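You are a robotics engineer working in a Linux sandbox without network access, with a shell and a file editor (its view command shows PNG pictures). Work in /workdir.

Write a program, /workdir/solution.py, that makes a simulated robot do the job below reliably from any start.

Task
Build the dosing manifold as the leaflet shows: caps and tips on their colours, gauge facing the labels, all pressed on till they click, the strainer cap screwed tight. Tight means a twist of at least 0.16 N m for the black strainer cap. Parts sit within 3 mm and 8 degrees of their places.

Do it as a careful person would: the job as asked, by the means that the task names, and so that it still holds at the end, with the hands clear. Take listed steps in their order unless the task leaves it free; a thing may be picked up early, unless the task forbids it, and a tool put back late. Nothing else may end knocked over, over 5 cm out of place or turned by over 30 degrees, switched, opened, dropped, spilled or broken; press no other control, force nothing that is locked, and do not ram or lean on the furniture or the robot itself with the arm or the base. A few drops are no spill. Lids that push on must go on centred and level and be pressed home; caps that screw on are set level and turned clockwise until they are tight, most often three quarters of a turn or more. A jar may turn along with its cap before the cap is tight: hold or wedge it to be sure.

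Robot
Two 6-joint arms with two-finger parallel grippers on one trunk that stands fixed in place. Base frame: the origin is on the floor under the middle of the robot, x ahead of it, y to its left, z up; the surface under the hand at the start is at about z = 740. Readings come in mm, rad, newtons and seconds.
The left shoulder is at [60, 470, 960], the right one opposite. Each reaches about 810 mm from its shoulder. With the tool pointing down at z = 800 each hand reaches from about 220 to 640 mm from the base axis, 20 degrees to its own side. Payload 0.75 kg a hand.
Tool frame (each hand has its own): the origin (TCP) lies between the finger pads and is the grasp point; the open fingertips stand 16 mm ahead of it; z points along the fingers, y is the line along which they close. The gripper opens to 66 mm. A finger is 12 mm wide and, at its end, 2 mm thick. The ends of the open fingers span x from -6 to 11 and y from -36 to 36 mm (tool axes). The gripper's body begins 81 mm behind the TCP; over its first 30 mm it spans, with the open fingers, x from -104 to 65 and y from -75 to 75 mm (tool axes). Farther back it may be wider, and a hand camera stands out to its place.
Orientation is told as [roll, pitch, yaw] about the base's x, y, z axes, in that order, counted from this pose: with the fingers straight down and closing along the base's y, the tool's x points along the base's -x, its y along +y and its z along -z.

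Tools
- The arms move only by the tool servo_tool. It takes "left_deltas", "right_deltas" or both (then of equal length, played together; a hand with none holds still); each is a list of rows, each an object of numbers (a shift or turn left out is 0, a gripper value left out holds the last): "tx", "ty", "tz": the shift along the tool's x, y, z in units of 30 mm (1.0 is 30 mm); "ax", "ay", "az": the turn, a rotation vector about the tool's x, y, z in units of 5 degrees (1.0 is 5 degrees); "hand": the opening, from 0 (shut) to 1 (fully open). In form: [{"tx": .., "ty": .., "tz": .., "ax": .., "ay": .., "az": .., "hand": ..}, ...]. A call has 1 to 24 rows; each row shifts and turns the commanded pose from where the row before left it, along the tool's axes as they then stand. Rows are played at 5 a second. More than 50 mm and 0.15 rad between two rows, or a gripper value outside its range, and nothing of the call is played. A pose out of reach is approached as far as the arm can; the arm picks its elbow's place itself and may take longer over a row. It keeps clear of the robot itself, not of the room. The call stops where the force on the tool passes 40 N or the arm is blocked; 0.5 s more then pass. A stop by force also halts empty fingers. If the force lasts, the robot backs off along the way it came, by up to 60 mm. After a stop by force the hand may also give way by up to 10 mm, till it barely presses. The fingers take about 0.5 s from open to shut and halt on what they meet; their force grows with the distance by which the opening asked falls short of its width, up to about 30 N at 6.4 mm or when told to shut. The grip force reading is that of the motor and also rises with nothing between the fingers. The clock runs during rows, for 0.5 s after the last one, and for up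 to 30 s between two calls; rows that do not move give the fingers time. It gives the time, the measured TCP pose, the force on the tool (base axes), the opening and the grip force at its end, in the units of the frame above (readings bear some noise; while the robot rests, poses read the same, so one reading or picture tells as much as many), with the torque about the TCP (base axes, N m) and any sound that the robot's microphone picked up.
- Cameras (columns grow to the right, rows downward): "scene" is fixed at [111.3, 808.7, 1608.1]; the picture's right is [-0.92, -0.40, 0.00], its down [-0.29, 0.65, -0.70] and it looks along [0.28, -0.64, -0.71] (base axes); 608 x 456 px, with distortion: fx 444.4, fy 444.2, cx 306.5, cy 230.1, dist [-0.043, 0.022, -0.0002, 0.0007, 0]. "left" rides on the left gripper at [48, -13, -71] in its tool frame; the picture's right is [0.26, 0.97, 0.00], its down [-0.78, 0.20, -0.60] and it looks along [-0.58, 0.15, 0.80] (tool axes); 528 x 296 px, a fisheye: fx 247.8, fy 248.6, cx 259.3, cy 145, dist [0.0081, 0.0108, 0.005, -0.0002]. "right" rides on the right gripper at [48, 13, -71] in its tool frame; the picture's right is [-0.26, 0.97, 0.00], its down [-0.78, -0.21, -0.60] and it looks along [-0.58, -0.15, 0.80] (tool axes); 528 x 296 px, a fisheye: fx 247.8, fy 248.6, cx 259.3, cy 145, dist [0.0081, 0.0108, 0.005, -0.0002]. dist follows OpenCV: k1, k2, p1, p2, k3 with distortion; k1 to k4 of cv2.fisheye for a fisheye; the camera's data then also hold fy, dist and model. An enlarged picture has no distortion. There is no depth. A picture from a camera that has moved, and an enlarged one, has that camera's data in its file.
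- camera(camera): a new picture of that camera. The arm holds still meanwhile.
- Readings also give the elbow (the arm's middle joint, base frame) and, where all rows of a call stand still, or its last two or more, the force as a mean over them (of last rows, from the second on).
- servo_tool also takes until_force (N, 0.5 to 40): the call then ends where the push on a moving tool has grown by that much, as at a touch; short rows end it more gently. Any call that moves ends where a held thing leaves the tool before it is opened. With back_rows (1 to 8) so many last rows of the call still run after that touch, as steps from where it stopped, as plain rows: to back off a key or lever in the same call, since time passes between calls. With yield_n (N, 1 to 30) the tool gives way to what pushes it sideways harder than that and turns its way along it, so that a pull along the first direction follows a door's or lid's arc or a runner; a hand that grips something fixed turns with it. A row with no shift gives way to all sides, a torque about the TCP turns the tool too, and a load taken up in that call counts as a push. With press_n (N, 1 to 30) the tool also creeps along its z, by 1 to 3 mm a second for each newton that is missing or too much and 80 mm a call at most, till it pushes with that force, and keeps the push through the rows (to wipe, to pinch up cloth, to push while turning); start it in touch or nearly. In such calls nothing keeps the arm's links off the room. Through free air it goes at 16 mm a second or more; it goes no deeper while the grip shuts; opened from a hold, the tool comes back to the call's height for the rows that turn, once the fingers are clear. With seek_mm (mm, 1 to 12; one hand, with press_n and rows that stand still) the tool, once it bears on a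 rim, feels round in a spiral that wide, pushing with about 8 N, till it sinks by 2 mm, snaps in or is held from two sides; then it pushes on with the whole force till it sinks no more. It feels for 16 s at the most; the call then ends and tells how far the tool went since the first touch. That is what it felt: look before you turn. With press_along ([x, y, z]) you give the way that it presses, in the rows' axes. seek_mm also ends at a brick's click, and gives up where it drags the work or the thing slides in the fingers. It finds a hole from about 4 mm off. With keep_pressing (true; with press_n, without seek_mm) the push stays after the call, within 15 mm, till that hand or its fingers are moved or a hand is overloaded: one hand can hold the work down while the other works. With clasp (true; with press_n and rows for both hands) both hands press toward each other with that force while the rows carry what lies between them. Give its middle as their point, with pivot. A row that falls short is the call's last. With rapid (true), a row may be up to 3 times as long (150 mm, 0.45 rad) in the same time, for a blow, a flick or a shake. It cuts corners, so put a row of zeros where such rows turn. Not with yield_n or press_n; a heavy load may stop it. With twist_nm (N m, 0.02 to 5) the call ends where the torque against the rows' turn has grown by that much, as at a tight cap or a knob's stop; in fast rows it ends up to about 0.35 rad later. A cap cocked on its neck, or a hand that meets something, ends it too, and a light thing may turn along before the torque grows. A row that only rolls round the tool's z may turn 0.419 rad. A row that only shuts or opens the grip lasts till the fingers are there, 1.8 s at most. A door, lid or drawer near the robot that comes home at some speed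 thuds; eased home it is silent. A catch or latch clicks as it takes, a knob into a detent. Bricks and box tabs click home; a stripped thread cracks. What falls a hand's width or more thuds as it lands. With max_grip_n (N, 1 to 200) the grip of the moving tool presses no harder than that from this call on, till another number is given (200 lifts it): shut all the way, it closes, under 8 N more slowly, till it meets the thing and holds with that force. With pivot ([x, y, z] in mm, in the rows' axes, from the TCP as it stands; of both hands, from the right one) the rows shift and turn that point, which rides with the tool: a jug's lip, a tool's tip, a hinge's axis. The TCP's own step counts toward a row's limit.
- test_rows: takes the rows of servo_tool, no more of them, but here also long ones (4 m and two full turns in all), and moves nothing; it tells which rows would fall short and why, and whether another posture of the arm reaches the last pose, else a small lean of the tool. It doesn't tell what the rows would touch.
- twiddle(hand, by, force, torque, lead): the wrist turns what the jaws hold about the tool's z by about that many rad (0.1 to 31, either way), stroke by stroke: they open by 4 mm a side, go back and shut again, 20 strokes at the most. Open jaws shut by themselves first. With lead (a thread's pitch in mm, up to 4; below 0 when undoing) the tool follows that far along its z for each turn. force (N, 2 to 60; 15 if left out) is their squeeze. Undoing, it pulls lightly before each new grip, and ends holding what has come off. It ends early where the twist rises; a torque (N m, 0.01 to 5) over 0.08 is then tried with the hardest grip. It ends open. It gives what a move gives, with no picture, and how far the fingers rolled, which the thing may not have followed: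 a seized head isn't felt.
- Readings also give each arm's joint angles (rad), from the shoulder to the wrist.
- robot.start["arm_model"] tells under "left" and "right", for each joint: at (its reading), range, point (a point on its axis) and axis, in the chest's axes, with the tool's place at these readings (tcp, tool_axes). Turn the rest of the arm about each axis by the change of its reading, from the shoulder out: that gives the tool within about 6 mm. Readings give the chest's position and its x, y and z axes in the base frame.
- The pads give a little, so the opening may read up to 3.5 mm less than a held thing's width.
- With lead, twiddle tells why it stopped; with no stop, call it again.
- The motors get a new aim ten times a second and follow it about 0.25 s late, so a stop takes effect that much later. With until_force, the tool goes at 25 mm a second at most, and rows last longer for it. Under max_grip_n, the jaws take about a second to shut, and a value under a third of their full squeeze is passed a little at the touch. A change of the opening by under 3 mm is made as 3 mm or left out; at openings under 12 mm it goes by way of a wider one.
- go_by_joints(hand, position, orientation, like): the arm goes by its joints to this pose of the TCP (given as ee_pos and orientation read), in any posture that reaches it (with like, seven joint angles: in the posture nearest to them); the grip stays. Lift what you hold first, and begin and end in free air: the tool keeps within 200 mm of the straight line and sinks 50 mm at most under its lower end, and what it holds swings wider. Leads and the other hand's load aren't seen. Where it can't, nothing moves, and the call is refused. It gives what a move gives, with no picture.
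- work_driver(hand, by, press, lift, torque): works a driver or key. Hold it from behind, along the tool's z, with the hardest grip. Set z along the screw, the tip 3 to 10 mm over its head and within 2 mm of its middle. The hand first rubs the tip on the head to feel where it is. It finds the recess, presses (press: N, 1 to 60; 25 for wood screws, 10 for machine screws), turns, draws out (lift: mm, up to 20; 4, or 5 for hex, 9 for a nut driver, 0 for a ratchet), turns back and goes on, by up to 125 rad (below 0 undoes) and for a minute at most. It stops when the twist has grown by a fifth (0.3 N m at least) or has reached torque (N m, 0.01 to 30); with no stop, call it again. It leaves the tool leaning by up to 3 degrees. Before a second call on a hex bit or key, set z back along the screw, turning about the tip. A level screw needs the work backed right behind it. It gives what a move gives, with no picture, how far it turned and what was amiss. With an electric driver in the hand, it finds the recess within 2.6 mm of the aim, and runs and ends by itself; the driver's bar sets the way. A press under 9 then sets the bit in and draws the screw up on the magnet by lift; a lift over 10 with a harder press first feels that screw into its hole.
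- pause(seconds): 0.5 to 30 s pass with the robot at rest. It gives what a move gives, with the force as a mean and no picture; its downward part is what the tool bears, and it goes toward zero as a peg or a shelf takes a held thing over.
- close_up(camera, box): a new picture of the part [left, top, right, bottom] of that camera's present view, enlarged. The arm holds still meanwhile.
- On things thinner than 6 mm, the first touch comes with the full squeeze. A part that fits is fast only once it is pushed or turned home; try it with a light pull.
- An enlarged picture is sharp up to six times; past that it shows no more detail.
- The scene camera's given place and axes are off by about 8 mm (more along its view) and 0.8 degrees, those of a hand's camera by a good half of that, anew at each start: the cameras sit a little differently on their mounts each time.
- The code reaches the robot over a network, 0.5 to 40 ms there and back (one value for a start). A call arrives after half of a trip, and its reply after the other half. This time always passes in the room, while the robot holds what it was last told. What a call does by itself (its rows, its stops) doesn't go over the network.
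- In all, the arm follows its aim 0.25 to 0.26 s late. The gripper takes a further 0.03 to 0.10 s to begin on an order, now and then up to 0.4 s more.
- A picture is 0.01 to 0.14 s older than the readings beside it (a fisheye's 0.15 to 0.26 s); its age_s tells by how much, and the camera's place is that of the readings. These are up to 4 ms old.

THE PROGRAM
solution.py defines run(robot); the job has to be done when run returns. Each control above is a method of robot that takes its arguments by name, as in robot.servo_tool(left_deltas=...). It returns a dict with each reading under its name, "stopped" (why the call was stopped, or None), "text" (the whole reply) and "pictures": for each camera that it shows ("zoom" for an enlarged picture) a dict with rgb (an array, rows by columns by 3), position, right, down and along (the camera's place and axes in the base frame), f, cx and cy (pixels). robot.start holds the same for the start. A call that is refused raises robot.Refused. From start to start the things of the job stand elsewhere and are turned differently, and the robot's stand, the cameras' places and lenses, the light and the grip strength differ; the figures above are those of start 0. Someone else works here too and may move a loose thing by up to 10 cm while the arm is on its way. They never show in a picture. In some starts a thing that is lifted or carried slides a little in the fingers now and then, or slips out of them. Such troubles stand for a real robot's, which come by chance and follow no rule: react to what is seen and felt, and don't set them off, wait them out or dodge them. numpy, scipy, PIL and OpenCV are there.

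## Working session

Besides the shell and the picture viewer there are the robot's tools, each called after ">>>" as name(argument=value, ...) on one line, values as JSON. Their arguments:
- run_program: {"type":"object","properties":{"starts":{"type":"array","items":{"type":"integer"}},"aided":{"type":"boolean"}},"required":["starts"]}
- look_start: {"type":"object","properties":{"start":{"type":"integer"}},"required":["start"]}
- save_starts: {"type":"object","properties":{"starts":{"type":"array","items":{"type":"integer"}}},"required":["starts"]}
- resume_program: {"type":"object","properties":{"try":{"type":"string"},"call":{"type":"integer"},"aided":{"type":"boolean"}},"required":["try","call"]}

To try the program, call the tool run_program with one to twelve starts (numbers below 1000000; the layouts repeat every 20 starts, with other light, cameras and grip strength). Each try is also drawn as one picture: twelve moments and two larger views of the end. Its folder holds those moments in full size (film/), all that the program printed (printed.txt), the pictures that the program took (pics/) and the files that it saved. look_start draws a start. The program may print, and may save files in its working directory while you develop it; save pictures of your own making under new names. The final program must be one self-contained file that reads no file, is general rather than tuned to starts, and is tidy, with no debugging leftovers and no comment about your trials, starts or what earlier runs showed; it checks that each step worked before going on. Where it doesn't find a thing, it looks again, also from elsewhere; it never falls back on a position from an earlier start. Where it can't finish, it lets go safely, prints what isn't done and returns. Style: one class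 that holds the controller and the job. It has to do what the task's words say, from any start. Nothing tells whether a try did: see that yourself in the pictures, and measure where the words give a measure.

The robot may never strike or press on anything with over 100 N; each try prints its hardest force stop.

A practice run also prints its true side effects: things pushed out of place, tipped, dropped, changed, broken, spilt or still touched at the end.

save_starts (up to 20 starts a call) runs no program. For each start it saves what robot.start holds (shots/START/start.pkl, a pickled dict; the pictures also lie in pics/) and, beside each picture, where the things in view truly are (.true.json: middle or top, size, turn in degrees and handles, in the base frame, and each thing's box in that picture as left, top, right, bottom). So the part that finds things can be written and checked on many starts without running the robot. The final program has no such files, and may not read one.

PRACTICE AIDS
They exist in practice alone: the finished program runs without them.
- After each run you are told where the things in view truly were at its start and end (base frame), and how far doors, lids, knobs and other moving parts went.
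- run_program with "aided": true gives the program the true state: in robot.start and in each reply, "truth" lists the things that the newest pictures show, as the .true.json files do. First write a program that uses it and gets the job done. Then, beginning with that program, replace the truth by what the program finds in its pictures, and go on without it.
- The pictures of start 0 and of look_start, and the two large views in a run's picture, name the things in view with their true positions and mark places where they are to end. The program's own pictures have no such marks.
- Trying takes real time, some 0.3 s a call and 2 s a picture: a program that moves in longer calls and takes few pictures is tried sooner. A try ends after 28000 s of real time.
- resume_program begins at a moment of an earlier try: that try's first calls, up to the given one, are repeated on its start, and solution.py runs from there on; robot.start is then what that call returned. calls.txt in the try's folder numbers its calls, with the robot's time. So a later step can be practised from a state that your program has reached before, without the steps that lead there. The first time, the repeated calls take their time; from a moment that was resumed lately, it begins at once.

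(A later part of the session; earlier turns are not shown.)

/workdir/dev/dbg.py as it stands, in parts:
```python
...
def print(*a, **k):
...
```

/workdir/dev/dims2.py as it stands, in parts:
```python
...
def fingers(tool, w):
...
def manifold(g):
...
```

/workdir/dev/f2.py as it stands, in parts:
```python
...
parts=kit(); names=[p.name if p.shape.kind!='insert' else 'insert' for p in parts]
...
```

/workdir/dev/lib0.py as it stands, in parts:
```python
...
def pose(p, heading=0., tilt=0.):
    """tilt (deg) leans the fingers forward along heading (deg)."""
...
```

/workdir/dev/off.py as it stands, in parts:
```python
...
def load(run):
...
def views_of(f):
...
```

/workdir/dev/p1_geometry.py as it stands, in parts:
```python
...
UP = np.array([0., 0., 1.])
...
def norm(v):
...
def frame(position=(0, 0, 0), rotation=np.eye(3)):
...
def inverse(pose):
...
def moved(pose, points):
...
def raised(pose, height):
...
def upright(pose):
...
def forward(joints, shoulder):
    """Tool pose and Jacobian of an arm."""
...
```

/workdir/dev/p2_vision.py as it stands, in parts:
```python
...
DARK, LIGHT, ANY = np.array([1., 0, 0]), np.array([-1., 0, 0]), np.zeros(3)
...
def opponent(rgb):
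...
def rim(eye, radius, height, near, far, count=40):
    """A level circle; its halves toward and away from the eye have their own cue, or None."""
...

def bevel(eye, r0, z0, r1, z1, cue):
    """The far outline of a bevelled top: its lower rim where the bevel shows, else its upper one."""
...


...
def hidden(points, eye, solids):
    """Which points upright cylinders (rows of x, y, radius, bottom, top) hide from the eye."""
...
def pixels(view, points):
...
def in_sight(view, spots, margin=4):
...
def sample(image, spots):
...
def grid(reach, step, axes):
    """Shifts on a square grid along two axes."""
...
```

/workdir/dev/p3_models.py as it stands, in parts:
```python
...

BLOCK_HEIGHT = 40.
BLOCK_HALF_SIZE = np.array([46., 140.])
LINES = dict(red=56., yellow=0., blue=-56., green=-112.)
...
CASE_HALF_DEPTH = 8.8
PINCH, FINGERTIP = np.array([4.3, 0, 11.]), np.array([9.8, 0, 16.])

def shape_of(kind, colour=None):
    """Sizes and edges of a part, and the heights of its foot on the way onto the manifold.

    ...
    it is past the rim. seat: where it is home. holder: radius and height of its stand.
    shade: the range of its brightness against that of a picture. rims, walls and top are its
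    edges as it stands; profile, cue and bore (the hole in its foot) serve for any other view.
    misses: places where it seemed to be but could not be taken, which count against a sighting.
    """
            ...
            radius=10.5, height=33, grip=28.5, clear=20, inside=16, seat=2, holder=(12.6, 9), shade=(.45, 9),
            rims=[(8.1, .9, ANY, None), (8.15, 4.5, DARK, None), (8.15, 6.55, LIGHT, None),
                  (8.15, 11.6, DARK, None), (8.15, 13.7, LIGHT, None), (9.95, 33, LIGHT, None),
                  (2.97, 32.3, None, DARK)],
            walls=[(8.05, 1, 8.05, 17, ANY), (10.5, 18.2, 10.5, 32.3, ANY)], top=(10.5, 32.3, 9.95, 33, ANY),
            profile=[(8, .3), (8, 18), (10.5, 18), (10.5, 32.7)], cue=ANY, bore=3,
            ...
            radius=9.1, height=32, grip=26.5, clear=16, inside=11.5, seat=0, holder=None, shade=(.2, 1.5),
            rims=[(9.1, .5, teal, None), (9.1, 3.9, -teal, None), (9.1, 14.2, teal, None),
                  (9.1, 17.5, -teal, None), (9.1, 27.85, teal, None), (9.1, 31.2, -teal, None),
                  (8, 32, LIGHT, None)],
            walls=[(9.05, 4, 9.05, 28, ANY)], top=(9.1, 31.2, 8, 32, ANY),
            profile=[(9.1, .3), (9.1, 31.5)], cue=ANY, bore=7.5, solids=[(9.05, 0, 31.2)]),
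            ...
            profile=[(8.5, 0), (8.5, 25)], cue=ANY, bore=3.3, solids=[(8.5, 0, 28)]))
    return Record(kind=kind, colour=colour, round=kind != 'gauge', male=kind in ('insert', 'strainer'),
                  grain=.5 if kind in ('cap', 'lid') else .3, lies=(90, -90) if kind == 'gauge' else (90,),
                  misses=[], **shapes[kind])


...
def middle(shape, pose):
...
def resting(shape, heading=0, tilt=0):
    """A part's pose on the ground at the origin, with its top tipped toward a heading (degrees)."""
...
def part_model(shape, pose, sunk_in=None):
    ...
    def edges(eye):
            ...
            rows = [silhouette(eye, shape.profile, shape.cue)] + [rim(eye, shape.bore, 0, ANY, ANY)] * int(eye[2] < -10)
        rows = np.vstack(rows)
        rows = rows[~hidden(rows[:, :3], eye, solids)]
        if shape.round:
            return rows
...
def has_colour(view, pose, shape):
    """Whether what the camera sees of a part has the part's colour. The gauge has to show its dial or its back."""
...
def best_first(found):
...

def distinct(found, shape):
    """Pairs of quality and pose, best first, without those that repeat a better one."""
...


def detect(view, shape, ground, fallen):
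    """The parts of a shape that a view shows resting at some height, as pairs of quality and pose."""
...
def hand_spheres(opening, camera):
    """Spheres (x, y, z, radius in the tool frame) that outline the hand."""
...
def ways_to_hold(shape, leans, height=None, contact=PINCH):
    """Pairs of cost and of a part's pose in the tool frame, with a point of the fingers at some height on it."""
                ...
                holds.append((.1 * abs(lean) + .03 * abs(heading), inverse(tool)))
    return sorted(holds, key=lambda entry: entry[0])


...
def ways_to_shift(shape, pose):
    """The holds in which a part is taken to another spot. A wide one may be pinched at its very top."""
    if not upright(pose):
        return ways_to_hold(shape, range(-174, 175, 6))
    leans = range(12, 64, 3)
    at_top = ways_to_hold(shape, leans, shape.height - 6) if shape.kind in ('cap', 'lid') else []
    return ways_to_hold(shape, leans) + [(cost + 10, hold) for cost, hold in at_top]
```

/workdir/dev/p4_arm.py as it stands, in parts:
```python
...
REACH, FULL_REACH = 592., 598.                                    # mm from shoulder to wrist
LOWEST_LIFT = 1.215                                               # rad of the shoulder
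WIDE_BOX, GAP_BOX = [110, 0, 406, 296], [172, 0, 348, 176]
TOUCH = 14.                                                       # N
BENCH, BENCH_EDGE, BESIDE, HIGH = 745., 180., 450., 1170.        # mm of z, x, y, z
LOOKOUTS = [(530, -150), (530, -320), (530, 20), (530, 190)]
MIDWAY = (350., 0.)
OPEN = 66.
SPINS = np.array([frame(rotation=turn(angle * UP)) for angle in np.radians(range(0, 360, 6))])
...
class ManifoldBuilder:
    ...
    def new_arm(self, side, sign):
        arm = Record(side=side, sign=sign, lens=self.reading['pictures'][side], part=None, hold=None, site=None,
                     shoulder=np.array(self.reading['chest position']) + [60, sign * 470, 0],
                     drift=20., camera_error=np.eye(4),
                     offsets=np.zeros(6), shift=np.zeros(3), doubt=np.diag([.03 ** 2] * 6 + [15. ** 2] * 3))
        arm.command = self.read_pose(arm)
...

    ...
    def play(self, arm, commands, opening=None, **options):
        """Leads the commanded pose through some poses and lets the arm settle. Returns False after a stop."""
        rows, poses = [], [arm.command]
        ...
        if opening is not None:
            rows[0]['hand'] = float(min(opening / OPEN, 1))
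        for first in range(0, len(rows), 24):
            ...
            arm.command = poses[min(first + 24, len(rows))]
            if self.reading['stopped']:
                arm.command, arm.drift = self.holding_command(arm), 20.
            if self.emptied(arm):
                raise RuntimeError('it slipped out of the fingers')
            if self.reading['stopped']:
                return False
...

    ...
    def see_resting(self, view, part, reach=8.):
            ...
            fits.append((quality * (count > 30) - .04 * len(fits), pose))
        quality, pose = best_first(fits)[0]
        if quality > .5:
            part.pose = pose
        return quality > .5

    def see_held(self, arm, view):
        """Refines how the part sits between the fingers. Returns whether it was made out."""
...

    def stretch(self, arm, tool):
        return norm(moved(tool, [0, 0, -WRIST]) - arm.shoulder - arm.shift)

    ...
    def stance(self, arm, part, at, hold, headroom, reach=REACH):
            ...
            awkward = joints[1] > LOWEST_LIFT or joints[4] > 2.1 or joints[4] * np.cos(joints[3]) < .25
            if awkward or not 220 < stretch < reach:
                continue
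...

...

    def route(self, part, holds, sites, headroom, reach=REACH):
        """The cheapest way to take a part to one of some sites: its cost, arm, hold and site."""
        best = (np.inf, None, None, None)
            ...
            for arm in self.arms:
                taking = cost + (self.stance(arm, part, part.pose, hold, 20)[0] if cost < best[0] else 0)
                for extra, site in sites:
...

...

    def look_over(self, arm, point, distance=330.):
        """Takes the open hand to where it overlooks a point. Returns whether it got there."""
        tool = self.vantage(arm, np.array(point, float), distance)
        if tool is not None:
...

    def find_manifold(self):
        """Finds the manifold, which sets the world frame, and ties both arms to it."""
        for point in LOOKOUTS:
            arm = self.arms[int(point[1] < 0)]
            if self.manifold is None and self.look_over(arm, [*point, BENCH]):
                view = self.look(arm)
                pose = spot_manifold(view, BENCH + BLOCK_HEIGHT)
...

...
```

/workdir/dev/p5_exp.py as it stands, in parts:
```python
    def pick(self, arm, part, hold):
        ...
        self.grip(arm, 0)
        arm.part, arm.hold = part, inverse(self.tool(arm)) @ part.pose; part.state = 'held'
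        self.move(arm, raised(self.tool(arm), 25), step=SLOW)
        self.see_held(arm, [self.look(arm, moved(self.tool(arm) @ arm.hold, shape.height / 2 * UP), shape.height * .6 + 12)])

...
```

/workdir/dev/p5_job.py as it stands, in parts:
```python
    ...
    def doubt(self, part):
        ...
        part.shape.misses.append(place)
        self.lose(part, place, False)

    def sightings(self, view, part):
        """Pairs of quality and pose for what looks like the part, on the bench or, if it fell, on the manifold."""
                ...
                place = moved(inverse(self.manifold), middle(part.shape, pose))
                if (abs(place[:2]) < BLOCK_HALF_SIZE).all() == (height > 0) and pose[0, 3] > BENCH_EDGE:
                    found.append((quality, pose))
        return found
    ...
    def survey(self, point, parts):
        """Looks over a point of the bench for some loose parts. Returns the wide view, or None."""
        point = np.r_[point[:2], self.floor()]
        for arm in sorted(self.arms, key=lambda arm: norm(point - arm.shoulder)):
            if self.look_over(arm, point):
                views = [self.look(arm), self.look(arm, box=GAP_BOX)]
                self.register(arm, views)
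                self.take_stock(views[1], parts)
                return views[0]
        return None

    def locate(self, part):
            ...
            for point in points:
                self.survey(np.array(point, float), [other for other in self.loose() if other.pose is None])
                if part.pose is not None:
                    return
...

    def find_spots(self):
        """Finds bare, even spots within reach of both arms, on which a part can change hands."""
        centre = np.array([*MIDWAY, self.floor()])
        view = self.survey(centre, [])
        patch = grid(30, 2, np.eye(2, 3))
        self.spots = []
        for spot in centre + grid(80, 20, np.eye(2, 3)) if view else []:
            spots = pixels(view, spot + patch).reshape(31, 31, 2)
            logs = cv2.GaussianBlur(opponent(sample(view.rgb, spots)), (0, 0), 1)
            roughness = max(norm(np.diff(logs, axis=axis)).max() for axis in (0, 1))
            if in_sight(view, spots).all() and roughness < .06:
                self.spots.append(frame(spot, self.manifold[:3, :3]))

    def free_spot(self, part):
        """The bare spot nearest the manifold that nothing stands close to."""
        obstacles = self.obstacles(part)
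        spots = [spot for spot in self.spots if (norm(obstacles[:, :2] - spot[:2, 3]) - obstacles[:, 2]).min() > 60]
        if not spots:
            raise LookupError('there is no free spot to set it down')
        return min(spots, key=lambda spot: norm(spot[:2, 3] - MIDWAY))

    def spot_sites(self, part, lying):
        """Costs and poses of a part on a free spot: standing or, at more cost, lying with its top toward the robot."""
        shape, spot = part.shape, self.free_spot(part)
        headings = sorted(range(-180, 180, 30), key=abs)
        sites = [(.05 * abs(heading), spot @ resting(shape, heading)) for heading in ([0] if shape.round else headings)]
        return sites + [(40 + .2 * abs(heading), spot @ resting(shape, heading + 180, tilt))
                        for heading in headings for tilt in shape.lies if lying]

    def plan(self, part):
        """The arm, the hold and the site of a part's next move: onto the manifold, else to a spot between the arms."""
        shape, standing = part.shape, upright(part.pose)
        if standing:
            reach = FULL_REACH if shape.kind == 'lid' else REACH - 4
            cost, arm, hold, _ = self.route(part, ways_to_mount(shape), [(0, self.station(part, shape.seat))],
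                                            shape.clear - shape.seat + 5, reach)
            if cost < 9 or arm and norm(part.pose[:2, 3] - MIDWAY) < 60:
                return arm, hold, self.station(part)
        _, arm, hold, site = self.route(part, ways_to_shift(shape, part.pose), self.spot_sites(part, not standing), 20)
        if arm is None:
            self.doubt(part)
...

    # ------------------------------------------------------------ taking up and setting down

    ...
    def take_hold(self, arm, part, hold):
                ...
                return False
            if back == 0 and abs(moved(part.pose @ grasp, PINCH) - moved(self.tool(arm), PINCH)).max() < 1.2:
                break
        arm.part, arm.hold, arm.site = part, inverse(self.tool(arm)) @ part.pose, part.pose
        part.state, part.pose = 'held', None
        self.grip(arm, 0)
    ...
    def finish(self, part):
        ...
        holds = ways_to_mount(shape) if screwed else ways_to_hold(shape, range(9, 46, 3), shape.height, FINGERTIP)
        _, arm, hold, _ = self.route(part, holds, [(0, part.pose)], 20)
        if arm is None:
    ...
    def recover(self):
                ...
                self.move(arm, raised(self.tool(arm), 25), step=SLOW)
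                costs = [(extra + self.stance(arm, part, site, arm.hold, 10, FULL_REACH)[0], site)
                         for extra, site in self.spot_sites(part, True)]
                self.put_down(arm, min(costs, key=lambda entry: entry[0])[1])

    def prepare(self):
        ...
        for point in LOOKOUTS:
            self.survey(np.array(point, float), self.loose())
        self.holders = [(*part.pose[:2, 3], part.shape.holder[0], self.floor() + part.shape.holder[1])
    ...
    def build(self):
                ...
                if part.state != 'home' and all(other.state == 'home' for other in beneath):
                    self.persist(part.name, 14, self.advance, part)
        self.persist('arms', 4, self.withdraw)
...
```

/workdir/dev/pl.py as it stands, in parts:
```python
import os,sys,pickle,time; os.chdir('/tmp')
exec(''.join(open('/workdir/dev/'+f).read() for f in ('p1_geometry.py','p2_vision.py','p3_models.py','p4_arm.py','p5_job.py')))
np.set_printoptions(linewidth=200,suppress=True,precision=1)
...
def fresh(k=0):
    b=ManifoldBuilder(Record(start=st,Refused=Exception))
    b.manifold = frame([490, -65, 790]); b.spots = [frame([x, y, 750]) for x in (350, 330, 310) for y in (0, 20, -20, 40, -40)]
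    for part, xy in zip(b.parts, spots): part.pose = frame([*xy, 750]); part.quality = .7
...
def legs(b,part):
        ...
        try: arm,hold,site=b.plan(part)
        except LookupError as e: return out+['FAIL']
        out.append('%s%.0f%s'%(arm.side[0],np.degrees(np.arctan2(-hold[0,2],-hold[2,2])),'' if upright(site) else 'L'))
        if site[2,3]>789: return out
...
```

```bash
cd /workdir/dev; python - <<'E'
def sub(f, pairs):
    s=open(f).read()
    for a,b in pairs:
        assert s.count(a)==1,(f,a,s.count(a))
        s=s.replace(a,b)
    open(f,'w').write(s)
sub('p2_vision.py',[
('''def bevel(''','''def band(eye, radius, height, cue):
    """The near half of the border of a band round a part, with its cue toward the part's foot."""
    rows = rim(eye, radius, height, cue, None)
    rows[:, 6:9] = -UP
    return rows


def bevel('''),
])
sub('p3_models.py',[
('''rims, walls and top are its
    edges as it stands; profile, cue and bore (the hole in its foot) serve for any other view.
''','''rims, walls and top are its edges as
    it stands; profile, cue and bore (the hole in its foot) serve for any other view, bands for all.
'''),
('''            rims=[(8.1, .9, ANY, None), (8.15, 4.5, DARK, None), (8.15, 6.55, LIGHT, None),
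                  (8.15, 11.6, DARK, None), (8.15, 13.7, LIGHT, None), (9.95, 33, LIGHT, None),
                  (2.97, 32.3, None, DARK)],
''','''            rims=[(8.1, .9, ANY, None), (9.95, 33, LIGHT, None), (2.97, 32.3, None, DARK)],
'''),
('''            rims=[(9.1, .5, teal, None), (9.1, 3.9, -teal, None), (9.1, 14.2, teal, None),
                  (9.1, 17.5, -teal, None), (9.1, 27.85, teal, None), (9.1, 31.2, -teal, None),
                  (8, 32, LIGHT, None)],
''','''            rims=[(9.1, .5, teal, None), (9.1, 31.2, -teal, None), (8, 32, LIGHT, None)],
'''),
('''    return Record(kind=kind, colour=colour,''','''    bands = dict(insert=[(8.15, 4.5, DARK), (8.15, 6.55, LIGHT), (8.15, 11.6, DARK), (8.15, 13.7, LIGHT)],
                 strainer=[(9.1, 3.9, -teal), (9.1, 14.2, teal), (9.1, 17.5, -teal), (9.1, 27.85, teal)])
    return Record(kind=kind, colour=colour,'''),
("misses=[], **shapes[kind])","bands=bands.get(kind, []), misses=[], **shapes[kind])"),
('''        rows = np.vstack(rows)
        rows = rows[~hidden(rows[:, :3], eye, solids)]
''','''        rows = np.vstack(rows + [band(eye, *entry) for entry in shape.bands])
        rows = rows[~hidden(rows[:, :3], eye, solids)]
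'''),
('''    """The holds in which a part is taken to another spot. A wide one may be pinched at its very top."""
    if not upright(pose):
        return ways_to_hold(shape, range(-174, 175, 6))
    leans = range(12, 64, 3)
    at_top = ways_to_hold(shape, leans, shape.height - 6) if shape.kind in ('cap', 'lid') else []
    return ways_to_hold(shape, leans) + [(cost + 10, hold) for cost, hold in at_top]
''','''    """The holds in which a part is taken to another spot. A wide one may also be pinched near an end."""
    leans = range(12, 64, 3) if upright(pose) else range(-174, 175, 6)
    ends = (shape.height - 6, 12) if shape.kind in ('cap', 'lid') else ()
    return ways_to_hold(shape, leans) + [(cost + 10, hold) for height in ends
                                         for cost, hold in ways_to_hold(shape, leans, height)]
'''),
])
sub('p4_arm.py',[
("LOWEST_LIFT = 1.215   ","STAND = np.array([170., 826.])                                    # mm of x and z: the edge of the robot's stand\nLOWEST_LIFT = 1.215   "),
('''        """Leads the commanded pose through some poses and lets the arm settle. Returns False after a stop."""''',
 '''        """Leads the commanded pose through some poses, then sets the fingers. Returns False after a stop."""'''),
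("            rows[0]['hand'] =","            rows[-4]['hand'] ="),
('''            if self.reading['stopped']:
                arm.command, arm.drift = self.holding_command(arm), 20.
            if self.emptied(arm):
                raise RuntimeError('it slipped out of the fingers')
''','''            short = 'would meet the robot' in self.reading['text']
            if short or self.reading['stopped']:
                arm.command, arm.drift = self.holding_command(arm), 20.
            if self.emptied(arm):
                raise RuntimeError('it slipped out of the fingers')
            if short:
                raise RuntimeError(f'the {arm.side} arm stopped short of the robot itself')
'''),
('''        quality, pose = best_first(fits)[0]
        if quality > .5:
            part.pose = pose
        return quality > .5
''','''        quality, pose = best_first(fits)[0]
        there = quality > .5 and (upright(pose) or has_colour(view, pose, shape))
        if there:
            part.pose = pose
        return there
'''),
('''    def stretch(self, arm, tool):''','''    def meets_stand(self, arm, joints):
        """Whether the hand comes too near the robot's own stand at these joint angles, or on its way there."""
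        spheres = np.vstack([hand_spheres(48, arm.camera[:3, 3]), (0, 0, -175, 52)])
        points = moved(forward(joints, arm.shoulder)[0], [spheres[:, :3] - back * UP for back in (0, 30, 60)])
        return (norm(np.maximum(points[..., ::2] - STAND, 0)) < spheres[:, 3] + 14).any()

    def stretch(self, arm, tool):'''),
('''            if awkward or not 220 < stretch < reach:''','''            if awkward or not 220 < stretch < reach or self.meets_stand(arm, joints):'''),
('''    def find_manifold(self):''','''    def arm_over(self, point, distance=330.):
        """Has the nearer hand that can get there overlook a point. Returns its arm, or None."""
        arms = sorted(self.arms, key=lambda arm: norm(point - arm.shoulder))
        return next((arm for arm in arms if self.look_over(arm, point, distance)), None)

    def find_manifold(self):'''),
("    def look_over(self, arm, point, distance=330.):","    def look_over(self, arm, point, distance):"),
('''            arm = self.arms[int(point[1] < 0)]
            if self.manifold is None and self.look_over(arm, [*point, BENCH]):
''','''            arm = self.arm_over(np.array([*point, BENCH]))
            if arm:
'''),
("self.vantage(arm, np.array(point, float), distance)","self.vantage(arm, point, distance)"),
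])
sub('p5_job.py',[
('''        self.lose(part, place, False)

    def sightings''','''        self.lose(part, place if part.last is None else part.last, False)

    def sightings'''),
('''                if (abs(place[:2]) < BLOCK_HALF_SIZE).all() == (height > 0) and pose[0, 3] > BENCH_EDGE:
''','''                in_reach = pose[0, 3] > STAND[0] and min(norm(pose[:3, 3] - arm.shoulder) for arm in self.arms) < 780
                if in_reach and (abs(place[:2]) < BLOCK_HALF_SIZE).all() == (height > 0):
'''),
('''        point = np.r_[point[:2], self.floor()]
        for arm in sorted(self.arms, key=lambda arm: norm(point - arm.shoulder)):
            if self.look_over(arm, point):
                views = [self.look(arm), self.look(arm, box=GAP_BOX)]
                self.register(arm, views)
                self.take_stock(views[1], parts)
                return views[0]
        return None
''','''        arm = self.arm_over(np.r_[point[:2], self.floor()])
        if arm is None:
            return None
        views = [self.look(arm), self.look(arm, box=GAP_BOX)]
        self.register(arm, views)
        self.take_stock(views[1], parts)
        return views[0]

    def confirm(self, part):
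        """Looks from closer by whether a part lies where it seemed to."""
        arm = self.arm_over(middle(part.shape, part.pose), 230)
        if arm:
            self.register(arm, [self.look(arm)])
        if not (arm and self.see_resting(self.look_at(arm, part.shape, part.pose, 12), part, 12)):
            self.doubt(part)
'''),
('''                self.survey(np.array(point, float), [other for other in self.loose() if other.pose is None])
''','''                self.survey(point, [part] + [other for other in self.loose() if other.pose is None and not other.fallen])
                for other in self.loose():
                    if other.shape is part.shape and other.pose is not None and not upright(other.pose):
                        self.confirm(other)
'''),
('''    def free_spot(self, part):
        """The bare spot nearest the manifold that nothing stands close to."""
        obstacles = self.obstacles(part)
        spots = [spot for spot in self.spots if (norm(obstacles[:, :2] - spot[:2, 3]) - obstacles[:, 2]).min() > 60]
        if not spots:
            raise LookupError('there is no free spot to set it down')
        return min(spots, key=lambda spot: norm(spot[:2, 3] - MIDWAY))

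''',''),
('''        """Costs and poses of a part on a free spot: standing or, at more cost, lying with its top toward the robot."""
        shape, spot = part.shape, self.free_spot(part)
        headings = sorted(range(-180, 180, 30), key=abs)
        sites = [(.05 * abs(heading), spot @ resting(shape, heading)) for heading in ([0] if shape.round else headings)]
        return sites + [(40 + .2 * abs(heading), spot @ resting(shape, heading + 180, tilt))
                        for heading in headings for tilt in shape.lies if lying]
''','''        """Costs and poses of a part on free spots: standing or, at more cost, lying with its top toward the robot."""
        shape, obstacles, headings = part.shape, self.obstacles(part), range(-180, 180, 30)
        spots = [spot for spot in self.spots if (norm(obstacles[:, :2] - spot[:2, 3]) - obstacles[:, 2]).min() > 60]
        if not spots:
            raise LookupError('there is no free spot to set it down')
        spots.sort(key=lambda spot: norm(spot[:2, 3] - MIDWAY))
        rests = [(.05 * abs(heading), resting(shape, heading)) for heading in ([0] if shape.round else headings)]
        rests += [(40 + .2 * abs(heading), resting(shape, heading + 180, tilt))
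                  for heading in headings for tilt in shape.lies if lying]
        sites = [(cost + norm(spot[:2, 3] - MIDWAY), spot @ rest) for spot in spots[:8] for cost, rest in rests]
        return sorted(sites, key=lambda entry: entry[0])
'''),
('''            if back == 0 and abs(moved(part.pose @ grasp, PINCH) - moved(self.tool(arm), PINCH)).max() < 1.2:
                break
''','''            miss = abs(moved(part.pose @ grasp, PINCH) - moved(self.tool(arm), PINCH)).max()
            if miss < 1.2:
                break
        if miss > 4:
            raise RuntimeError('the fingers did not get round it')
'''),
('''            self.survey(np.array(point, float), self.loose())''','''            self.survey(point, self.loose())'''),
('''                    self.persist(part.name, 14, self.advance, part)''','''                    part.shape.misses.clear()
                    self.persist(part.name, 14, self.advance, part)'''),
])
s=open('p4_arm.py').read()
s=s.replace("BENCH, BENCH_EDGE, BESIDE, HIGH = 745., 180., 450., 1170.        # mm of z, x, y, z\n","BENCH, HIGH, BESIDE = 745., 1170., 450.                           # mm of z, z and y\n")
open('p4_arm.py','w').write(s)
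s=open('pl.py').read().replace("except LookupError as e","except (LookupError, RuntimeError) as e"); open('pl.py','w').write(s)
E
python pl.py; python h3.py | head -3; cat > h4.py <<'E'
exec(open('/workdir/dev/pl.py').read().split("if __name__")[0])
import glob
b=ManifoldBuilder.__new__(ManifoldBuilder); vars(b).update(pickle.load(open('/workdir/runs/035_start1057/ck_0720.pkl','rb')))
part=b.parts[11]; arm=b.arms[1]
hold=[h for c,h in ways_to_shift(part.shape,part.pose) if abs(np.degrees(np.arctan2(-h[0,2],-h[2,2]))-54)<1][0]
print(b.stance(arm,part,part.pose,hold,20)); ms=b.meets_stand; b.meets_stand=lambda *a:False
c,tool=b.stance(arm,part,part.pose,hold,20); j=b.solve(arm,tool); print(c,tool.round(2).tolist(),j.round(2).tolist(),forward(j,arm.shoulder)[0][:3,3]); b.meets_stand=ms
print(legs(b,part))
E
python h4.py
```

```text
insert for the red socket ['l27'] 0.0
insert for the yellow socket ['l39'] 0.1
insert for the blue socket ['r15'] 0.0
insert for the green socket ['r15'] 0.0
red cap ['r24'] 0.0
yellow cap ['l12', 'r15'] 0.1
blue cap ['r15'] 0.0
green cap ['l12', 'r15'] 0.1
red tip ['l18'] 0.1
yellow tip ['r15'] 0.1
blue tip ['l12', 'r15'] 0.1
green tip ['r15'] 0.0
strainer ['l36'] 0.0
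strainer cap ['r33', 'l6'] 0.3
gauge ['r28'] 0.3
035_start50 375 24 dist 308 []
035_start50 377 22 dist 315 []
035_start50 379 18 dist 320 []
(inf, None)
6.27278909337695 [[0.72, -0.52, 0.46, 341.85], [-0.43, -0.86, -0.29, 5.8], [0.55, 0.01, -0.84, 753.82], [0.0, 0.0, 0.0, 1.0]] [1.23, 1.07, 0.95, -0.56, 1.3, -1.16] [335.    4.1 751.1]
['l-60L', 'r-48L', 'r-48L', 'r-48L', 'r-48L', 'LOOP']
```

```bash
cd /workdir/dev; cat > h5.py <<'E'
exec(open('/workdir/dev/pl.py').read().split("if __name__")[0])
for k in (0,4,8,12,13,14):
  for tilt in fresh(k)[1].shape.lies:
    for sh in (0,20):
        row=[]
        for h in range(-180,180,30):
            b,part=fresh(k); part.pose=frame([350,0,740])@resting(part.shape,h+180,tilt)
            for a in b.arms: a.shift=np.array([sh,0,0.])
            c,arm,hold,site=b.route(part,ways_to_shift(part.shape,part.pose),b.spot_sites(part,False),20)
            row.append('   -    ' if arm is None else '%s%4.0f/%2.0f'%(arm.side[0],np.degrees(np.arctan2(-hold[0,2],-hold[2,2])),c))
        print('%-8s'%part.shape.kind,sh,'|'.join(row),flush=True)
E
python h5.py
```

```text
insert   0    -    |   -    |l -42/62|   -    |r  66/25|   -    |   -    |l -42/58|l  66/44|   -    |   -    |   -    
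insert   20    -    |   -    |   -    |   -    |   -    |   -    |   -    |   -    |   -    |   -    |   -    |   -    
cap      0    -    |l  66/54|l -42/62|   -    |r  60/22|r -42/64|   -    |l -42/62|l  60/28|   -    |r -36/41|r  66/38
cap      20    -    |l  66/55|l -42/67|   -    |   -    |   -    |   -    |   -    |   -    |   -    |   -    |r  66/38
tip      0    -    |   -    |   -    |   -    |   -    |   -    |   -    |   -    |   -    |   -    |   -    |   -    
tip      20    -    |   -    |   -    |   -    |   -    |   -    |   -    |   -    |   -    |   -    |   -    |   -    
strainer 0    -    |   -    |l -48/62|   -    |   -    |   -    |l -48/62|l -48/66|   -    |   -    |   -    |   -    
strainer 20    -    |   -    |l -48/62|   -    |   -    |   -    |   -    |l -48/66|   -    |   -    |   -    |   -    
lid      0    -    |l  66/36|l -36/35|l -48/66|r  66/32|r  66/35|l -48/63|l  66/35|l  66/33|   -    |r -36/68|   -    
lid      20    -    |l  66/36|l -36/35|   -    |   -    |   -    |   -    |l -42/64|   -    |   -    |r -36/68|   -    
gauge    0    -    |   -    |l -47/65|l -43/69|r  65/46|l -52/63|l -47/59|r -52/63|l -44/73|r -43/68|r -47/60|   -    
gauge    20    -    |   -    |   -    |l -43/73|   -    |   -    |   -    |   -    |l -48/76|   -    |   -    |   -    
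gauge    0 l -47/57|l -45/61|l -45/64|r -43/70|r -47/59|   -    |   -    |   -    |l -47/64|l -43/63|r  65/45|l -52/62
gauge    20    -    |   -    |l -48/66|   -    |   -    |   -    |   -    |   -    |   -    |l -43/63|   -    |   -    
```

```bash
cd /workdir/dev; cat > h5.py <<'E'
src=open('/workdir/dev/pl.py').read().split("if __name__")[0]
import sys
src=src.replace("exec(''.join(","exec((lambda s:s.replace('asides[k] > 115','asides[k] > %s'))(''.join("%sys.argv[1]).replace("'p5_job.py')))","'p5_job.py'))))")
exec(src)
for xy in ((350,0),(350,-120),(350,-240)):
  print(xy)
  for k in (0,4,8,12,13,14):
    for sh in (15,):
        row=[]
        for h in range(-180,180,30):
            b,part=fresh(k); part.pose=frame([*xy,740])@resting(part.shape,h+180,90); b.spots=[frame([350,y,750]) for y in (0,-120,120,-240)]
            for a in b.arms: a.shift=np.array([sh,0,0.])
            c,arm,hold,site=b.route(part,ways_to_shift(part.shape,part.pose),[(0,s@resting(part.shape,a)) for s in b.spots for a in ([0] if part.shape.round else range(0,360,60))],20)
            row.append('    -     ' if arm is None else '%s%4.0f/%2.0f %d'%(arm.side[0],np.degrees(np.arctan2(-hold[0,2],-hold[2,2])),c,abs(site[1,3])//120))
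        print('%-8s'%part.shape.kind,sh,'|'.join(row),flush=True)
E
(python h5.py 115 > /tmp/a.txt &) ; python h5.py 160 > /tmp/b.txt; sleep 5; cat /tmp/a.txt /tmp/b.txt; python - <<'E'
import pickle
st=pickle.load(open('/workdir/shots/0/start.pkl','rb'))
print([(j['range']) for j in st['arm_model']['right']['joints']] if 'joints' in st['arm_model']['right'] else st['arm_model']['right'])
E
```

```text
(350, 0)
insert   15     -     |    -     |l -48/12 1|    -     |    -     |r -48/12 1|    -     |l -48/12 1|    -     |    -     |r -48/ 9 1|    -     
cap      15     -     |l -42/27 1|l -48/10 1|l -54/25 1|    -     |r -42/11 1|l -54/23 1|l -42/11 1|    -     |r -54/24 2|r -48/ 8 1|r -42/31 1
tip      15     -     |    -     |    -     |    -     |    -     |    -     |    -     |    -     |    -     |    -     |r -42/16 1|    -     
strainer 15     -     |    -     |l -48/ 8 1|    -     |    -     |r -48/12 1|    -     |l -48/12 1|    -     |    -     |r -48/12 1|    -     
lid      15     -     |l -42/32 1|l -48/ 8 1|l -54/28 1|r  66/30 2|r -42/11 1|r -54/26 2|l -42/11 1|l  66/29 1|r -54/27 2|r -48/10 1|r -42/33 1
gauge    15     -     |    -     |l -47/28 1|l -45/17 1|r -44/25 2|l -54/20 1|r -48/23 2|l -48/17 1|l -44/22 1|r -45/17 1|r -47/21 2|    -     
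(350, -120)
insert   15     -     |    -     |l -48/10 1|l -48/ 7 1|r  60/12 2|l -48/ 9 1|    -     |    -     |    -     |    -     |r -48/11 1|    -     
cap      15     -     |    -     |l -48/ 9 1|l -48/ 7 1|r  54/12 0|l -48/ 7 1|l -54/28 1|    -     |    -     |r -54/27 2|r -48/ 9 1|r -42/32 1
tip      15     -     |    -     |l -42/17 1|r  54/12 2|r -42/20 1|r -42/19 1|    -     |    -     |    -     |    -     |r -42/17 1|    -     
strainer 15     -     |    -     |l -48/13 1|l -48/ 7 1|r  60/11 1|l -48/ 9 1|    -     |    -     |    -     |    -     |r -48/18 1|    -     
lid      15     -     |    -     |l -48/12 1|l -48/ 7 1|r  60/12 1|l -48/ 7 1|r -54/26 2|    -     |    -     |r -54/30 2|r -48/14 1|r -42/34 1
gauge    15     -     |    -     |r  55/15 2|r  54/ 8 0|r  54/12 0|r  57/14 2|r -48/22 2|    -     |    -     |r -52/20 1|r -52/24 2|    -     
(350, -240)
insert   15 r  66/31 2|    -     |r  66/22 2|r  54/ 8 1|r -48/13 1|r -48/ 9 1|    -     |    -     |    -     |r -48/19 1|r -48/14 1|r -48/24 1
cap      15 r  60/23 2|r  66/29 2|r  60/22 2|r  54/ 9 0|r -42/12 1|r -42/ 8 1|    -     |    -     |    -     |r -48/12 1|r -42/ 9 1|r -42/13 1
tip      15     -     |    -     |    -     |r  54/13 2|r -42/18 1|r -42/17 1|    -     |    -     |    -     |    -     |r -42/15 1|r  54/14 2
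strainer 15     -     |    -     |    -     |r  54/ 8 1|r  60/13 1|r -48/ 9 1|    -     |    -     |    -     |r -48/12 1|r -48/10 1|r  54/10 1
lid      15     -     |    -     |r  60/22 1|r  54/ 8 1|r -42/12 1|r -42/ 8 1|    -     |    -     |    -     |r -48/12 1|r -42/ 9 1|r  54/10 1
gauge    15 r  55/14 2|    -     |r  55/15 2|r  54/ 9 0|r  55/13 2|r  57/15 2|r -48/20 2|    -     |    -     |r -47/14 1|r  52/14 1|r  54/10 1
(350, 0)
insert   15     -     |    -     |l -48/12 1|l  60/25 1|    -     |r -48/12 1|    -     |l -48/12 1|    -     |r  60/22 2|r -48/ 9 1|    -     
cap      15     -     |l -42/27 1|l -48/10 1|l -54/25 1|    -     |r -42/11 1|l -54/23 1|l -42/11 1|    -     |r  54/23 0|r -48/ 8 1|r -42/31 1
tip      15     -     |    -     |    -     |l  54/31 1|    -     |    -     |    -     |    -     |    -     |r  54/31 2|r -42/16 1|    -     
strainer 15     -     |    -     |l -48/ 8 1|l  60/22 0|    -     |r -48/12 1|    -     |l -48/12 1|    -     |r  60/21 1|r -48/12 1|    -     
lid      15     -     |l -42/32 1|l -48/ 8 1|l  54/22 1|r  66/30 2|r -42/11 1|r -54/26 2|l -42/11 1|l  66/29 1|r  60/22 1|r -48/10 1|r -42/33 1
gauge    15     -     |    -     |l  58/22 1|l -45/17 1|r -44/25 2|l -54/20 1|r -48/23 2|l -48/17 1|l -44/22 1|r -45/17 1|r -47/21 2|    -     
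(350, -120)
insert   15     -     |    -     |l -48/10 1|l -48/ 7 1|r  60/12 2|l -48/ 9 1|    -     |    -     |    -     |r  60/29 2|r -48/11 1|    -     
cap      15     -     |    -     |l -48/ 9 1|l -48/ 7 1|r  54/12 0|l -48/ 7 1|l -54/28 1|    -     |    -     |r  60/24 2|r -48/ 9 1|r -42/32 1
tip      15     -     |    -     |l -42/17 1|r  54/12 2|r -42/20 1|r -42/19 1|    -     |    -     |    -     |    -     |r -42/17 1|    -     
strainer 15     -     |    -     |l -48/13 1|l -48/ 7 1|r  60/11 1|l -48/ 9 1|    -     |    -     |    -     |r  60/23 1|r -48/18 1|    -     
lid      15     -     |    -     |l -48/12 1|l -48/ 7 1|r  60/12 1|l -48/ 7 1|r -54/26 2|    -     |    -     |r  60/23 1|r -48/14 1|r -42/34 1
gauge    15     -     |    -     |r  55/15 2|r  54/ 8 0|r  54/12 0|r  57/14 2|r -48/22 2|    -     |    -     |r -52/20 1|r  65/22 2|r  57/30 2
(350, -240)
insert   15 r  66/31 2|    -     |r  66/22 2|r  54/ 8 1|r -48/13 1|r -48/ 9 1|    -     |    -     |    -     |r -48/19 1|r -48/14 1|r -48/24 1
cap      15 r -42/17 1|r  66/29 2|r -48/21 1|r  54/ 9 0|r -42/12 1|r -42/ 8 1|    -     |    -     |    -     |r -48/12 1|r -42/ 9 1|r -42/13 1
tip      15 r -42/25 1|    -     |r -42/27 1|r  54/13 2|r -42/18 1|r -42/17 1|    -     |    -     |    -     |    -     |r -42/15 1|r  54/14 2
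strainer 15 r -48/23 1|    -     |r -48/25 1|r  54/ 8 1|r  60/13 1|r -48/ 9 1|    -     |    -     |    -     |r -48/12 1|r -48/10 1|r  54/10 1
lid      15 r -48/19 1|    -     |r  60/22 1|r  54/ 8 1|r -42/12 1|r -42/ 8 1|    -     |    -     |    -     |r -48/12 1|r -42/ 9 1|r  54/10 1
gauge    15 r  55/14 2|r -43/32 2|r  55/15 2|r  54/ 9 0|r  55/13 2|r  57/15 2|r -48/20 2|    -     |r  57/24 2|r -47/14 1|r  52/14 1|r  54/10 1
{'at': [0.42324, 0.03735, 0.0, 1.56015, 0.00122, 1.55858, 0.42045], 'range': [[-3.05433, 3.05433], [-1.81514, 1.22173], [0.0, 0.0], [0.03491, 3.10669], [-3.05433, 3.05433], [-1.8326, 2.19911], [-3.05433, 3.05433]], 'point': [[60.0, -470.0, -48.0], [60.0, -470.0, 0.0], [60.0, -470.0, 0.0], [124.5, -441.0, 297.6], [306.8, -358.8, 292.2], [397.9, -317.8, 289.6], [396.5, -318.3, 184.8]], 'axis': [[0.0, 0.0, 1.0], [-0.4108, 0.9117, 0.0], [0.0, 0.0, 0.0], [-0.4108, 0.9117, 0.0], [0.9114, 0.4107, -0.0267], [-0.4108, 0.9117, 0.0012], [-0.0137, -0.0048, -0.9999]], 'slides': [False, False, False, False, False, False, False], 'tcp': [395.2, -318.7, 89.8], 'tool_axes': [[-0.9999, -0.0021, 0.0129], [-0.0021, 1.0, -0.0048], [-0.0129, -0.0048, -0.9999]]}
```

```bash
cd /workdir/dev; python - <<'E'
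def sub(f, pairs):
    s=open(f).read()
    for a,b in pairs:
        assert s.count(a)==1,(f,a,s.count(a))
        s=s.replace(a,b)
    open(f,'w').write(s)
s=open('p5_job.py').read()
old=s[s.index("    def find_spots(self):"):s.index("    # ------------------------------------------------------------ taking up and setting down")]
new='''    def find_spots(self):
        """Finds a row of bare, even spots before the manifold, on which a part can be set down and taken anew."""
        patch, self.spots = grid(30, 2, np.eye(2, 3)), []
        for stretch in ((-240, -180, -120), (-80, -40, 0, 40, 80), (120, 180, 240)):
            view = self.survey(np.array([MIDWAY, np.mean(stretch)]), [])
            for y in stretch if view else ():
                for spot in np.array([MIDWAY, y, self.floor()]) + np.outer([0, -20, 20, -40, -60], [1, 0, 0]):
                    spots = pixels(view, spot + patch).reshape(31, 31, 2)
                    logs = cv2.GaussianBlur(opponent(sample(view.rgb, spots)), (0, 0), 1)
                    if in_sight(view, spots).all() and max(norm(np.diff(logs, axis=k)).max() for k in (0, 1)) < .06:
                        self.spots.append(frame(spot, self.manifold[:3, :3]))
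                        break

    def sites(self, part, weight, tilts=(0,)):
        """Costs and poses of a part on the spots that nothing stands close to, the cheapest midway between the arms."""
        shape, obstacles = part.shape, self.obstacles(part)
        sites = [(weight * abs(spot[1, 3]) + .05 * abs(heading), spot @ resting(shape, heading, tilt))
                 for spot in self.spots if (norm(obstacles[:, :2] - spot[:2, 3]) - obstacles[:, 2]).min() > 60
                 for tilt in tilts for heading in (range(-180, 180, 30) if tilt or not shape.round else [0])]
        return cheapest_first(sites)

    def plan(self, part):
        """The arm, the hold and the site of a part's next move.

        It goes onto the manifold if one hand can do that with ease, else it is stood between the arms.
        One that lies so that it can't be stood up is first laid down another way.
        """
        shape, standing = part.shape, upright(part.pose)
        holds, sites = ways_to_shift(shape, part.pose), self.sites(part, .5 if standing else .05)
        if standing:
            reach = FULL_REACH if shape.kind == 'lid' else REACH - 4
            cost, arm, hold, _ = self.route(part, part.pose, ways_to_mount(shape), [(0, self.station(part, shape.seat))],
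                                            shape.clear - shape.seat + 5, reach)
            if arm and (cost < 9 or not sites or norm((part.pose - sites[0][1])[:2, 3]) < 60):
                return arm, hold, self.station(part)
        _, arm, hold, site = self.route(part, part.pose, holds, sites)
        if arm is None and not standing and self.route(part, part.pose, holds, [(0, part.pose)])[1]:
            lying = [(self.route(part, raised(site, -BOARD), ways_to_hold(shape, UPRIGHTING), sites)[0], site)
                     for _, site in self.sites(part, 0, shape.lies) if abs(site[1, 3]) > 150]
            _, arm, hold, site = self.route(part, part.pose, holds, cheapest_first(lying))
        if arm is None:
            self.doubt(part)
            raise RuntimeError('no hand can get at it')
        return arm, hold, site

'''
s=s.replace(old,new); open('p5_job.py','w').write(s)
sub('p5_job.py',[
("        _, arm, hold, _ = self.route(part, holds, [(0, part.pose)], 20)","        _, arm, hold, _ = self.route(part, part.pose, holds, [(0, part.pose)])"),
('''        arm.part, arm.hold, arm.site = part, inverse(self.tool(arm)) @ part.pose, part.pose
''','''        arm.part, arm.hold = part, inverse(self.tool(arm)) @ part.pose
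        arm.site = arm.source = part.pose
'''),
('''                costs = [(extra + self.stance(arm, part, site, arm.hold, 10, FULL_REACH)[0], site)
                         for extra, site in self.spot_sites(part, True)]
                self.put_down(arm, min(costs, key=lambda entry: entry[0])[1])
''','''                sites = self.sites(part, .2, (0, *part.shape.lies)) + [(200, arm.source)]
                self.put_down(arm, cheapest_first([
                    (cost + 100 * (not upright(site)) + self.stance(arm, part, site, arm.hold, 10, FULL_REACH)[0], site)
                    for cost, site in sites])[0][1])
'''),
('''                self.survey(point, [part] + [other for other in self.loose() if other.pose is None and not other.fallen])
''','''                self.survey(point, [other for other in self.loose()
                                    if other is part or other.pose is None and not other.fallen])
'''),
])
sub('p4_arm.py',[
("MIDWAY = (350., 0.)\n","MIDWAY = 350.                                                     # mm of x that both hands reach with ease\n"),
('''    def route(self, part, holds, sites, headroom, reach=REACH):
        """The cheapest way to take a part to one of some sites: its cost, arm, hold and site."""''',
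'''    def route(self, part, start, holds, sites, headroom=20, reach=REACH):
        """The cheapest way to take a part from a pose to one of some sites: its cost, arm, hold and site."""'''),
("self.stance(arm, part, part.pose, hold, 20)[0] if cost","self.stance(arm, part, start, hold, 20)[0] if cost"),
('''        arm = Record(side=side, sign=sign, lens=self.reading['pictures'][side], part=None, hold=None, site=None,
                     shoulder=np.array(self.reading['chest position']) + [60, sign * 470, 0],
                     drift=20., camera_error=np.eye(4),
''','''        arm = Record(side=side, sign=sign, shoulder=np.array(self.reading['chest position']) + [60, sign * 470, 0],
                     part=None, hold=None, source=None, site=None, drift=20.,
                     lens=self.reading['pictures'][side], camera_error=np.eye(4),
'''),
])
sub('p3_models.py',[
("BLOCK_HEIGHT = 40.\n","BLOCK_HEIGHT, BOARD = 40., 10.\n"),
("PINCH, FINGERTIP =","UPRIGHTING = (-48, -42, -36, 48, 54, 60)  # leans of the fingers that suit a part both lying and standing\nPINCH, FINGERTIP ="),
('''def distinct(found, shape):''','''def cheapest_first(options):
    return sorted(options, key=lambda entry: entry[0])


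def distinct(found, shape):'''),
("    return sorted(holds, key=lambda entry: entry[0])","    return cheapest_first(holds)"),
])
s=open('pl.py').read().replace("b.spots = [frame([x, y, 750]) for x in (350, 330, 310) for y in (0, 20, -20, 40, -40)]","b.spots = [frame([350, y, 750]) for y in (-240,-180,-120,-80,-40,0,40,80,120,180,240)]\n    for a in b.arms: a.shift=np.array([float(os.environ.get('SH',0)),0,0])").replace("'' if upright(site) else 'L'))","('' if upright(site) else 'L')+('' if site[2,3]>789 else '@%d'%site[1,3])))"); open('pl.py','w').write(s)
E
for sh in 0 25 -25; do SH=$sh python pl.py | tr '\n' ' '; echo; done; (SH=15 python mc2.py 1 > /tmp/a.txt &); SH=15 python mc1.py 1; sleep 100; cat /tmp/a.txt
```

```text
insert for the red socket ['l27'] 0.0 insert for the yellow socket ['l39'] 0.1 insert for the blue socket ['r15'] 0.0 insert for the green socket ['r15'] 0.0 red cap ['r24'] 0.0 yellow cap ['l12@0', 'r15'] 0.1 blue cap ['r15'] 0.0 green cap ['l12@0', 'r15'] 0.1 red tip ['l18'] 0.1 yellow tip ['r15'] 0.1 blue tip ['l12@0', 'r15'] 0.1 green tip ['r15'] 0.1 strainer ['l36'] 0.1 strainer cap ['r33@0', 'l6'] 0.3 gauge ['r28'] 0.5 
insert for the red socket ['l24'] 0.0 insert for the yellow socket ['l36'] 0.1 insert for the blue socket ['r15'] 0.0 insert for the green socket ['r15'] 0.0 red cap ['r21'] 0.0 yellow cap ['r39'] 0.1 blue cap ['r15'] 0.0 green cap ['l12@0', 'r15'] 0.1 red tip ['l15'] 0.1 yellow tip ['r15'] 0.1 blue tip ['l39'] 0.1 green tip ['r15'] 0.0 strainer ['l33'] 0.0 strainer cap ['r30@0', 'l-0'] 0.2 gauge ['r28'] 0.6 
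insert for the red socket ['l33'] 0.1 insert for the yellow socket ['l30@0', 'r18'] 0.1 insert for the blue socket ['r15'] 0.0 insert for the green socket ['r15'] 0.0 red cap ['r30'] 0.1 yellow cap ['l12@0', 'r18'] 0.1 blue cap ['r15'] 0.0 green cap ['l12@0', 'r15'] 0.1 red tip ['l24'] 0.1 yellow tip ['r15'] 0.1 blue tip ['l12@0', 'r15'] 0.1 green tip ['r15'] 0.1 strainer ['l39'] 0.0 strainer cap ['r42@0', 'l9'] 0.3 gauge ['r27@0', 'l23'] 1.5 
insert for the red socket l24 l30 l30 l24 l24 l24 l36 l24 l24 l24
insert for the yellow socket l36 l39 l51@0>r15 l36 l33 l45@0>r15 l39 l36 l21@0>r15 l18@0>r15
insert for the blue socket r42@0>r15 r15 r15 r15 r15 650,-210:FAIL r15 r15 r15 r15
insert for the green socket r15 r18 r15 r15 r15 r15 r15 r15 r15 r15
red cap r21 r21 r21 r21 r21 r21 r21 r21 r21 r21
yellow cap r27 r30 r24 l12@0>r15 r39 l39 r30 l39 r36 l12@0>r15
blue cap r15 r15 r15 r15 r15 r15 r15 r15 r15 r15
green cap l12@0>r15 l12@0>r15 l12@0>r15 l12@0>r15 l12@0>r15 l12@0>r15 l12@0>r15 l12@0>r15 l12@0>r15 r39
red tip l15 l15 l15 l15 l15 l15 l15 l15 l15 l15
yellow tip r15 r15 r15 r15 r15 r15 r15 r15 r15 r15
blue tip l21@0>r15 l39 l39 l39 l39 l39 l39 l39 l39 l39
green tip r15 r15 r15 r15 r15 r15 r21 r21 r15 r15
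strainer l48@0>l15 r45@0>l15 l51@0>l15 l18 l51@0>l15 l18@0>l15 l27 l36 l21 l42@0>l15
strainer cap l39@0>l3 r54@0>l3 r24@0>l3 r42@0>l3 r54@0>l3 r15@0>l3 r24@0>l3 r42@0>l3 r21@0>l3 r15@0>l3
gauge r37 r37 r18@0>l18 r37 r24 r32 r24 r30 r37 r37
insert for the red socket 19 l126L@196>l54@0>r21 | l96L@196>l54@0>r21 | l66@40>r21 | l-48@80>r21 | l-48@80>r21 | l108L@196>l54@0>r21 | l114L@196>l54@0>r21 | l-132L@223>l-48@80>r21
insert for the green socket 25 r-66L@-248>r-48@-80>r15 | r78L@-196>r54@0>r15 | r84L@-196>r54@0>r15 | r-114L@-248>r-48@-80>r15 | r-96L@-248>r-48@-80>r15 | r90L@-196>r54@0>r15 | r-48@-80>r15 | 539,-255,[ 0. -0. -1.]:FAIL
red cap 32 r-72L@-250>r-42@-80>r21 | r-66L@-250>r-42@-80>r21 | r-48@-80>r21 | r78L@-200>r54@0>r21 | r-48@-80>r21 | r-72L@-250>r-42@-80>r21 | r-72L@-250>r-42@-80>r21 | r138L@-197>l-48@80>r21
green cap 17 l-36@40>r15 | l66@80>r15 | l-36@40>r15 | l48@0>r15 | l84L@257>l54@-40>r15 | l-42@80>r15 | l72L@257>l54@-40>r15 | l-126L@250>l-42@80>r15
```

```bash
cd /workdir/dev; cat > h6.py <<'E'
exec(open('/workdir/dev/off.py').read())
for run,kind,true,ns in (('035_start50','strainer',(349,82,749),(371,375,377,381,393,399,407,421)),('035_start51','insert',(580,-103,759),(71,75,83,101,340,342,346,400)),('035_start51','strainer',(0,0,0),(291,295,297,309,546))):
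    pics,fits=load(run); sh=shape_of(kind)
    M=[f for f in fits if f.what[0]=='manifold' and f.caller=='fit_manifold' and f.q>.7][-1].start
    N=frame([490,-65,790])@inverse(M)
    for n in ns:
        fs=[f for f in fits if f.caller=='detect' and f.views[0][0]==n and f.what[1]==kind]
        if not fs: continue
        v=views_of(fs[0])[0]; t=time.time()
        found=distinct(detect(v,sh,M[2,3]-40,True),sh)
        print(run,n,kind,['%.2f %s%s'%(q,np.rint(middle(sh,N@p)).astype(int),' TRUE' if norm(middle(sh,N@p)-true)<25 else '' if not upright(p) else ' up') for q,p in found],'%.0f s'%(time.time()-t),flush=True)
E
python h6.py; cat /tmp/a.txt | tail -5
```

```text
035_start50 371 strainer [] 5 s
035_start50 375 strainer ['0.66 [348  82 750] TRUE'] 6 s
035_start50 377 strainer ['0.63 [347  83 752] TRUE'] 6 s
035_start50 381 strainer [] 6 s
035_start50 393 strainer ['0.67 [348  82 750] TRUE'] 6 s
035_start50 399 strainer [] 6 s
035_start50 407 strainer [] 5 s
035_start50 421 strainer [] 6 s
035_start51 71 insert [] 8 s
035_start51 75 insert [] 7 s
035_start51 83 insert ['0.88 [ 578 -100  759] TRUE'] 7 s
035_start51 101 insert [] 7 s
035_start51 340 insert ['0.88 [ 578 -100  758] TRUE'] 8 s
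035_start51 342 insert [] 8 s
035_start51 346 insert [] 7 s
035_start51 400 insert [] 7 s
035_start51 291 strainer [] 6 s
035_start51 295 strainer [] 7 s
035_start51 297 strainer [] 7 s
035_start51 309 strainer [] 6 s
035_start51 546 strainer [] 5 s
red tip 35 l-66L@168>l-42@80>r15 | l-42@80>r15 | l102L@246>l54@40>r15 | l48@-40>r15 | l-42@80>r15 | l96L@246>l54@40>r15 | l-42@80>r15 | l-126L@186>r-42@-80>r15
green tip 52 r-72L@-168>r-42@-80>r15 | r114L@-193>r54@0>r15 | r48@0>r15 | r-60L@-168>r-42@-80>r15 | r102L@-193>r54@0>r15 | r-42@-80>r15 | r78L@-193>r54@0>r15 | r-126L@-168>r-42@-80>r15
strainer 12 l-72L@248>l-48@80>l15 | l-42@80>l15 | l120L@196>l54@0>l15 | l-48@80>l15 | 653,50,[0.9 0.4 0. ]:FAIL | 557,9,[0.7 0.8 0. ]:FAIL | 602,64,[-0.5 -0.9  0. ]:FAIL | l-132L@248>l-48@80>l15
strainer cap 8 671,-92,[-0.7  0.7  0. ]:FAIL | 563,-25,[1.  0.2 0. ]:FAIL | 601,-87,[-0.9  0.4  0. ]:FAIL | 628,6,[0.2 1.  0. ]:FAIL | r-54@-120>r12@0>l3 | l120L@199>l54@0>l3 | 593,-33,[-1.   0.1  0. ]:FAIL | 566,-7,[ 0. -0. -1.]:FAIL
gauge 50 604,-7,[ 0.9 -0.4  0. ]:FAIL | 578,-102,[-0.8 -0.6  0. ]:FAIL | r122L@-209>r52@0>l18 | l-48@120>r37 | 584,-58,[1.  0.2 0. ]:FAIL | r128L@-223>r54@0>r37 | 585,-40,[0.1 1.  0. ]:FAIL | 586,-108,[0.7 0.7 0. ]:FAIL
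```

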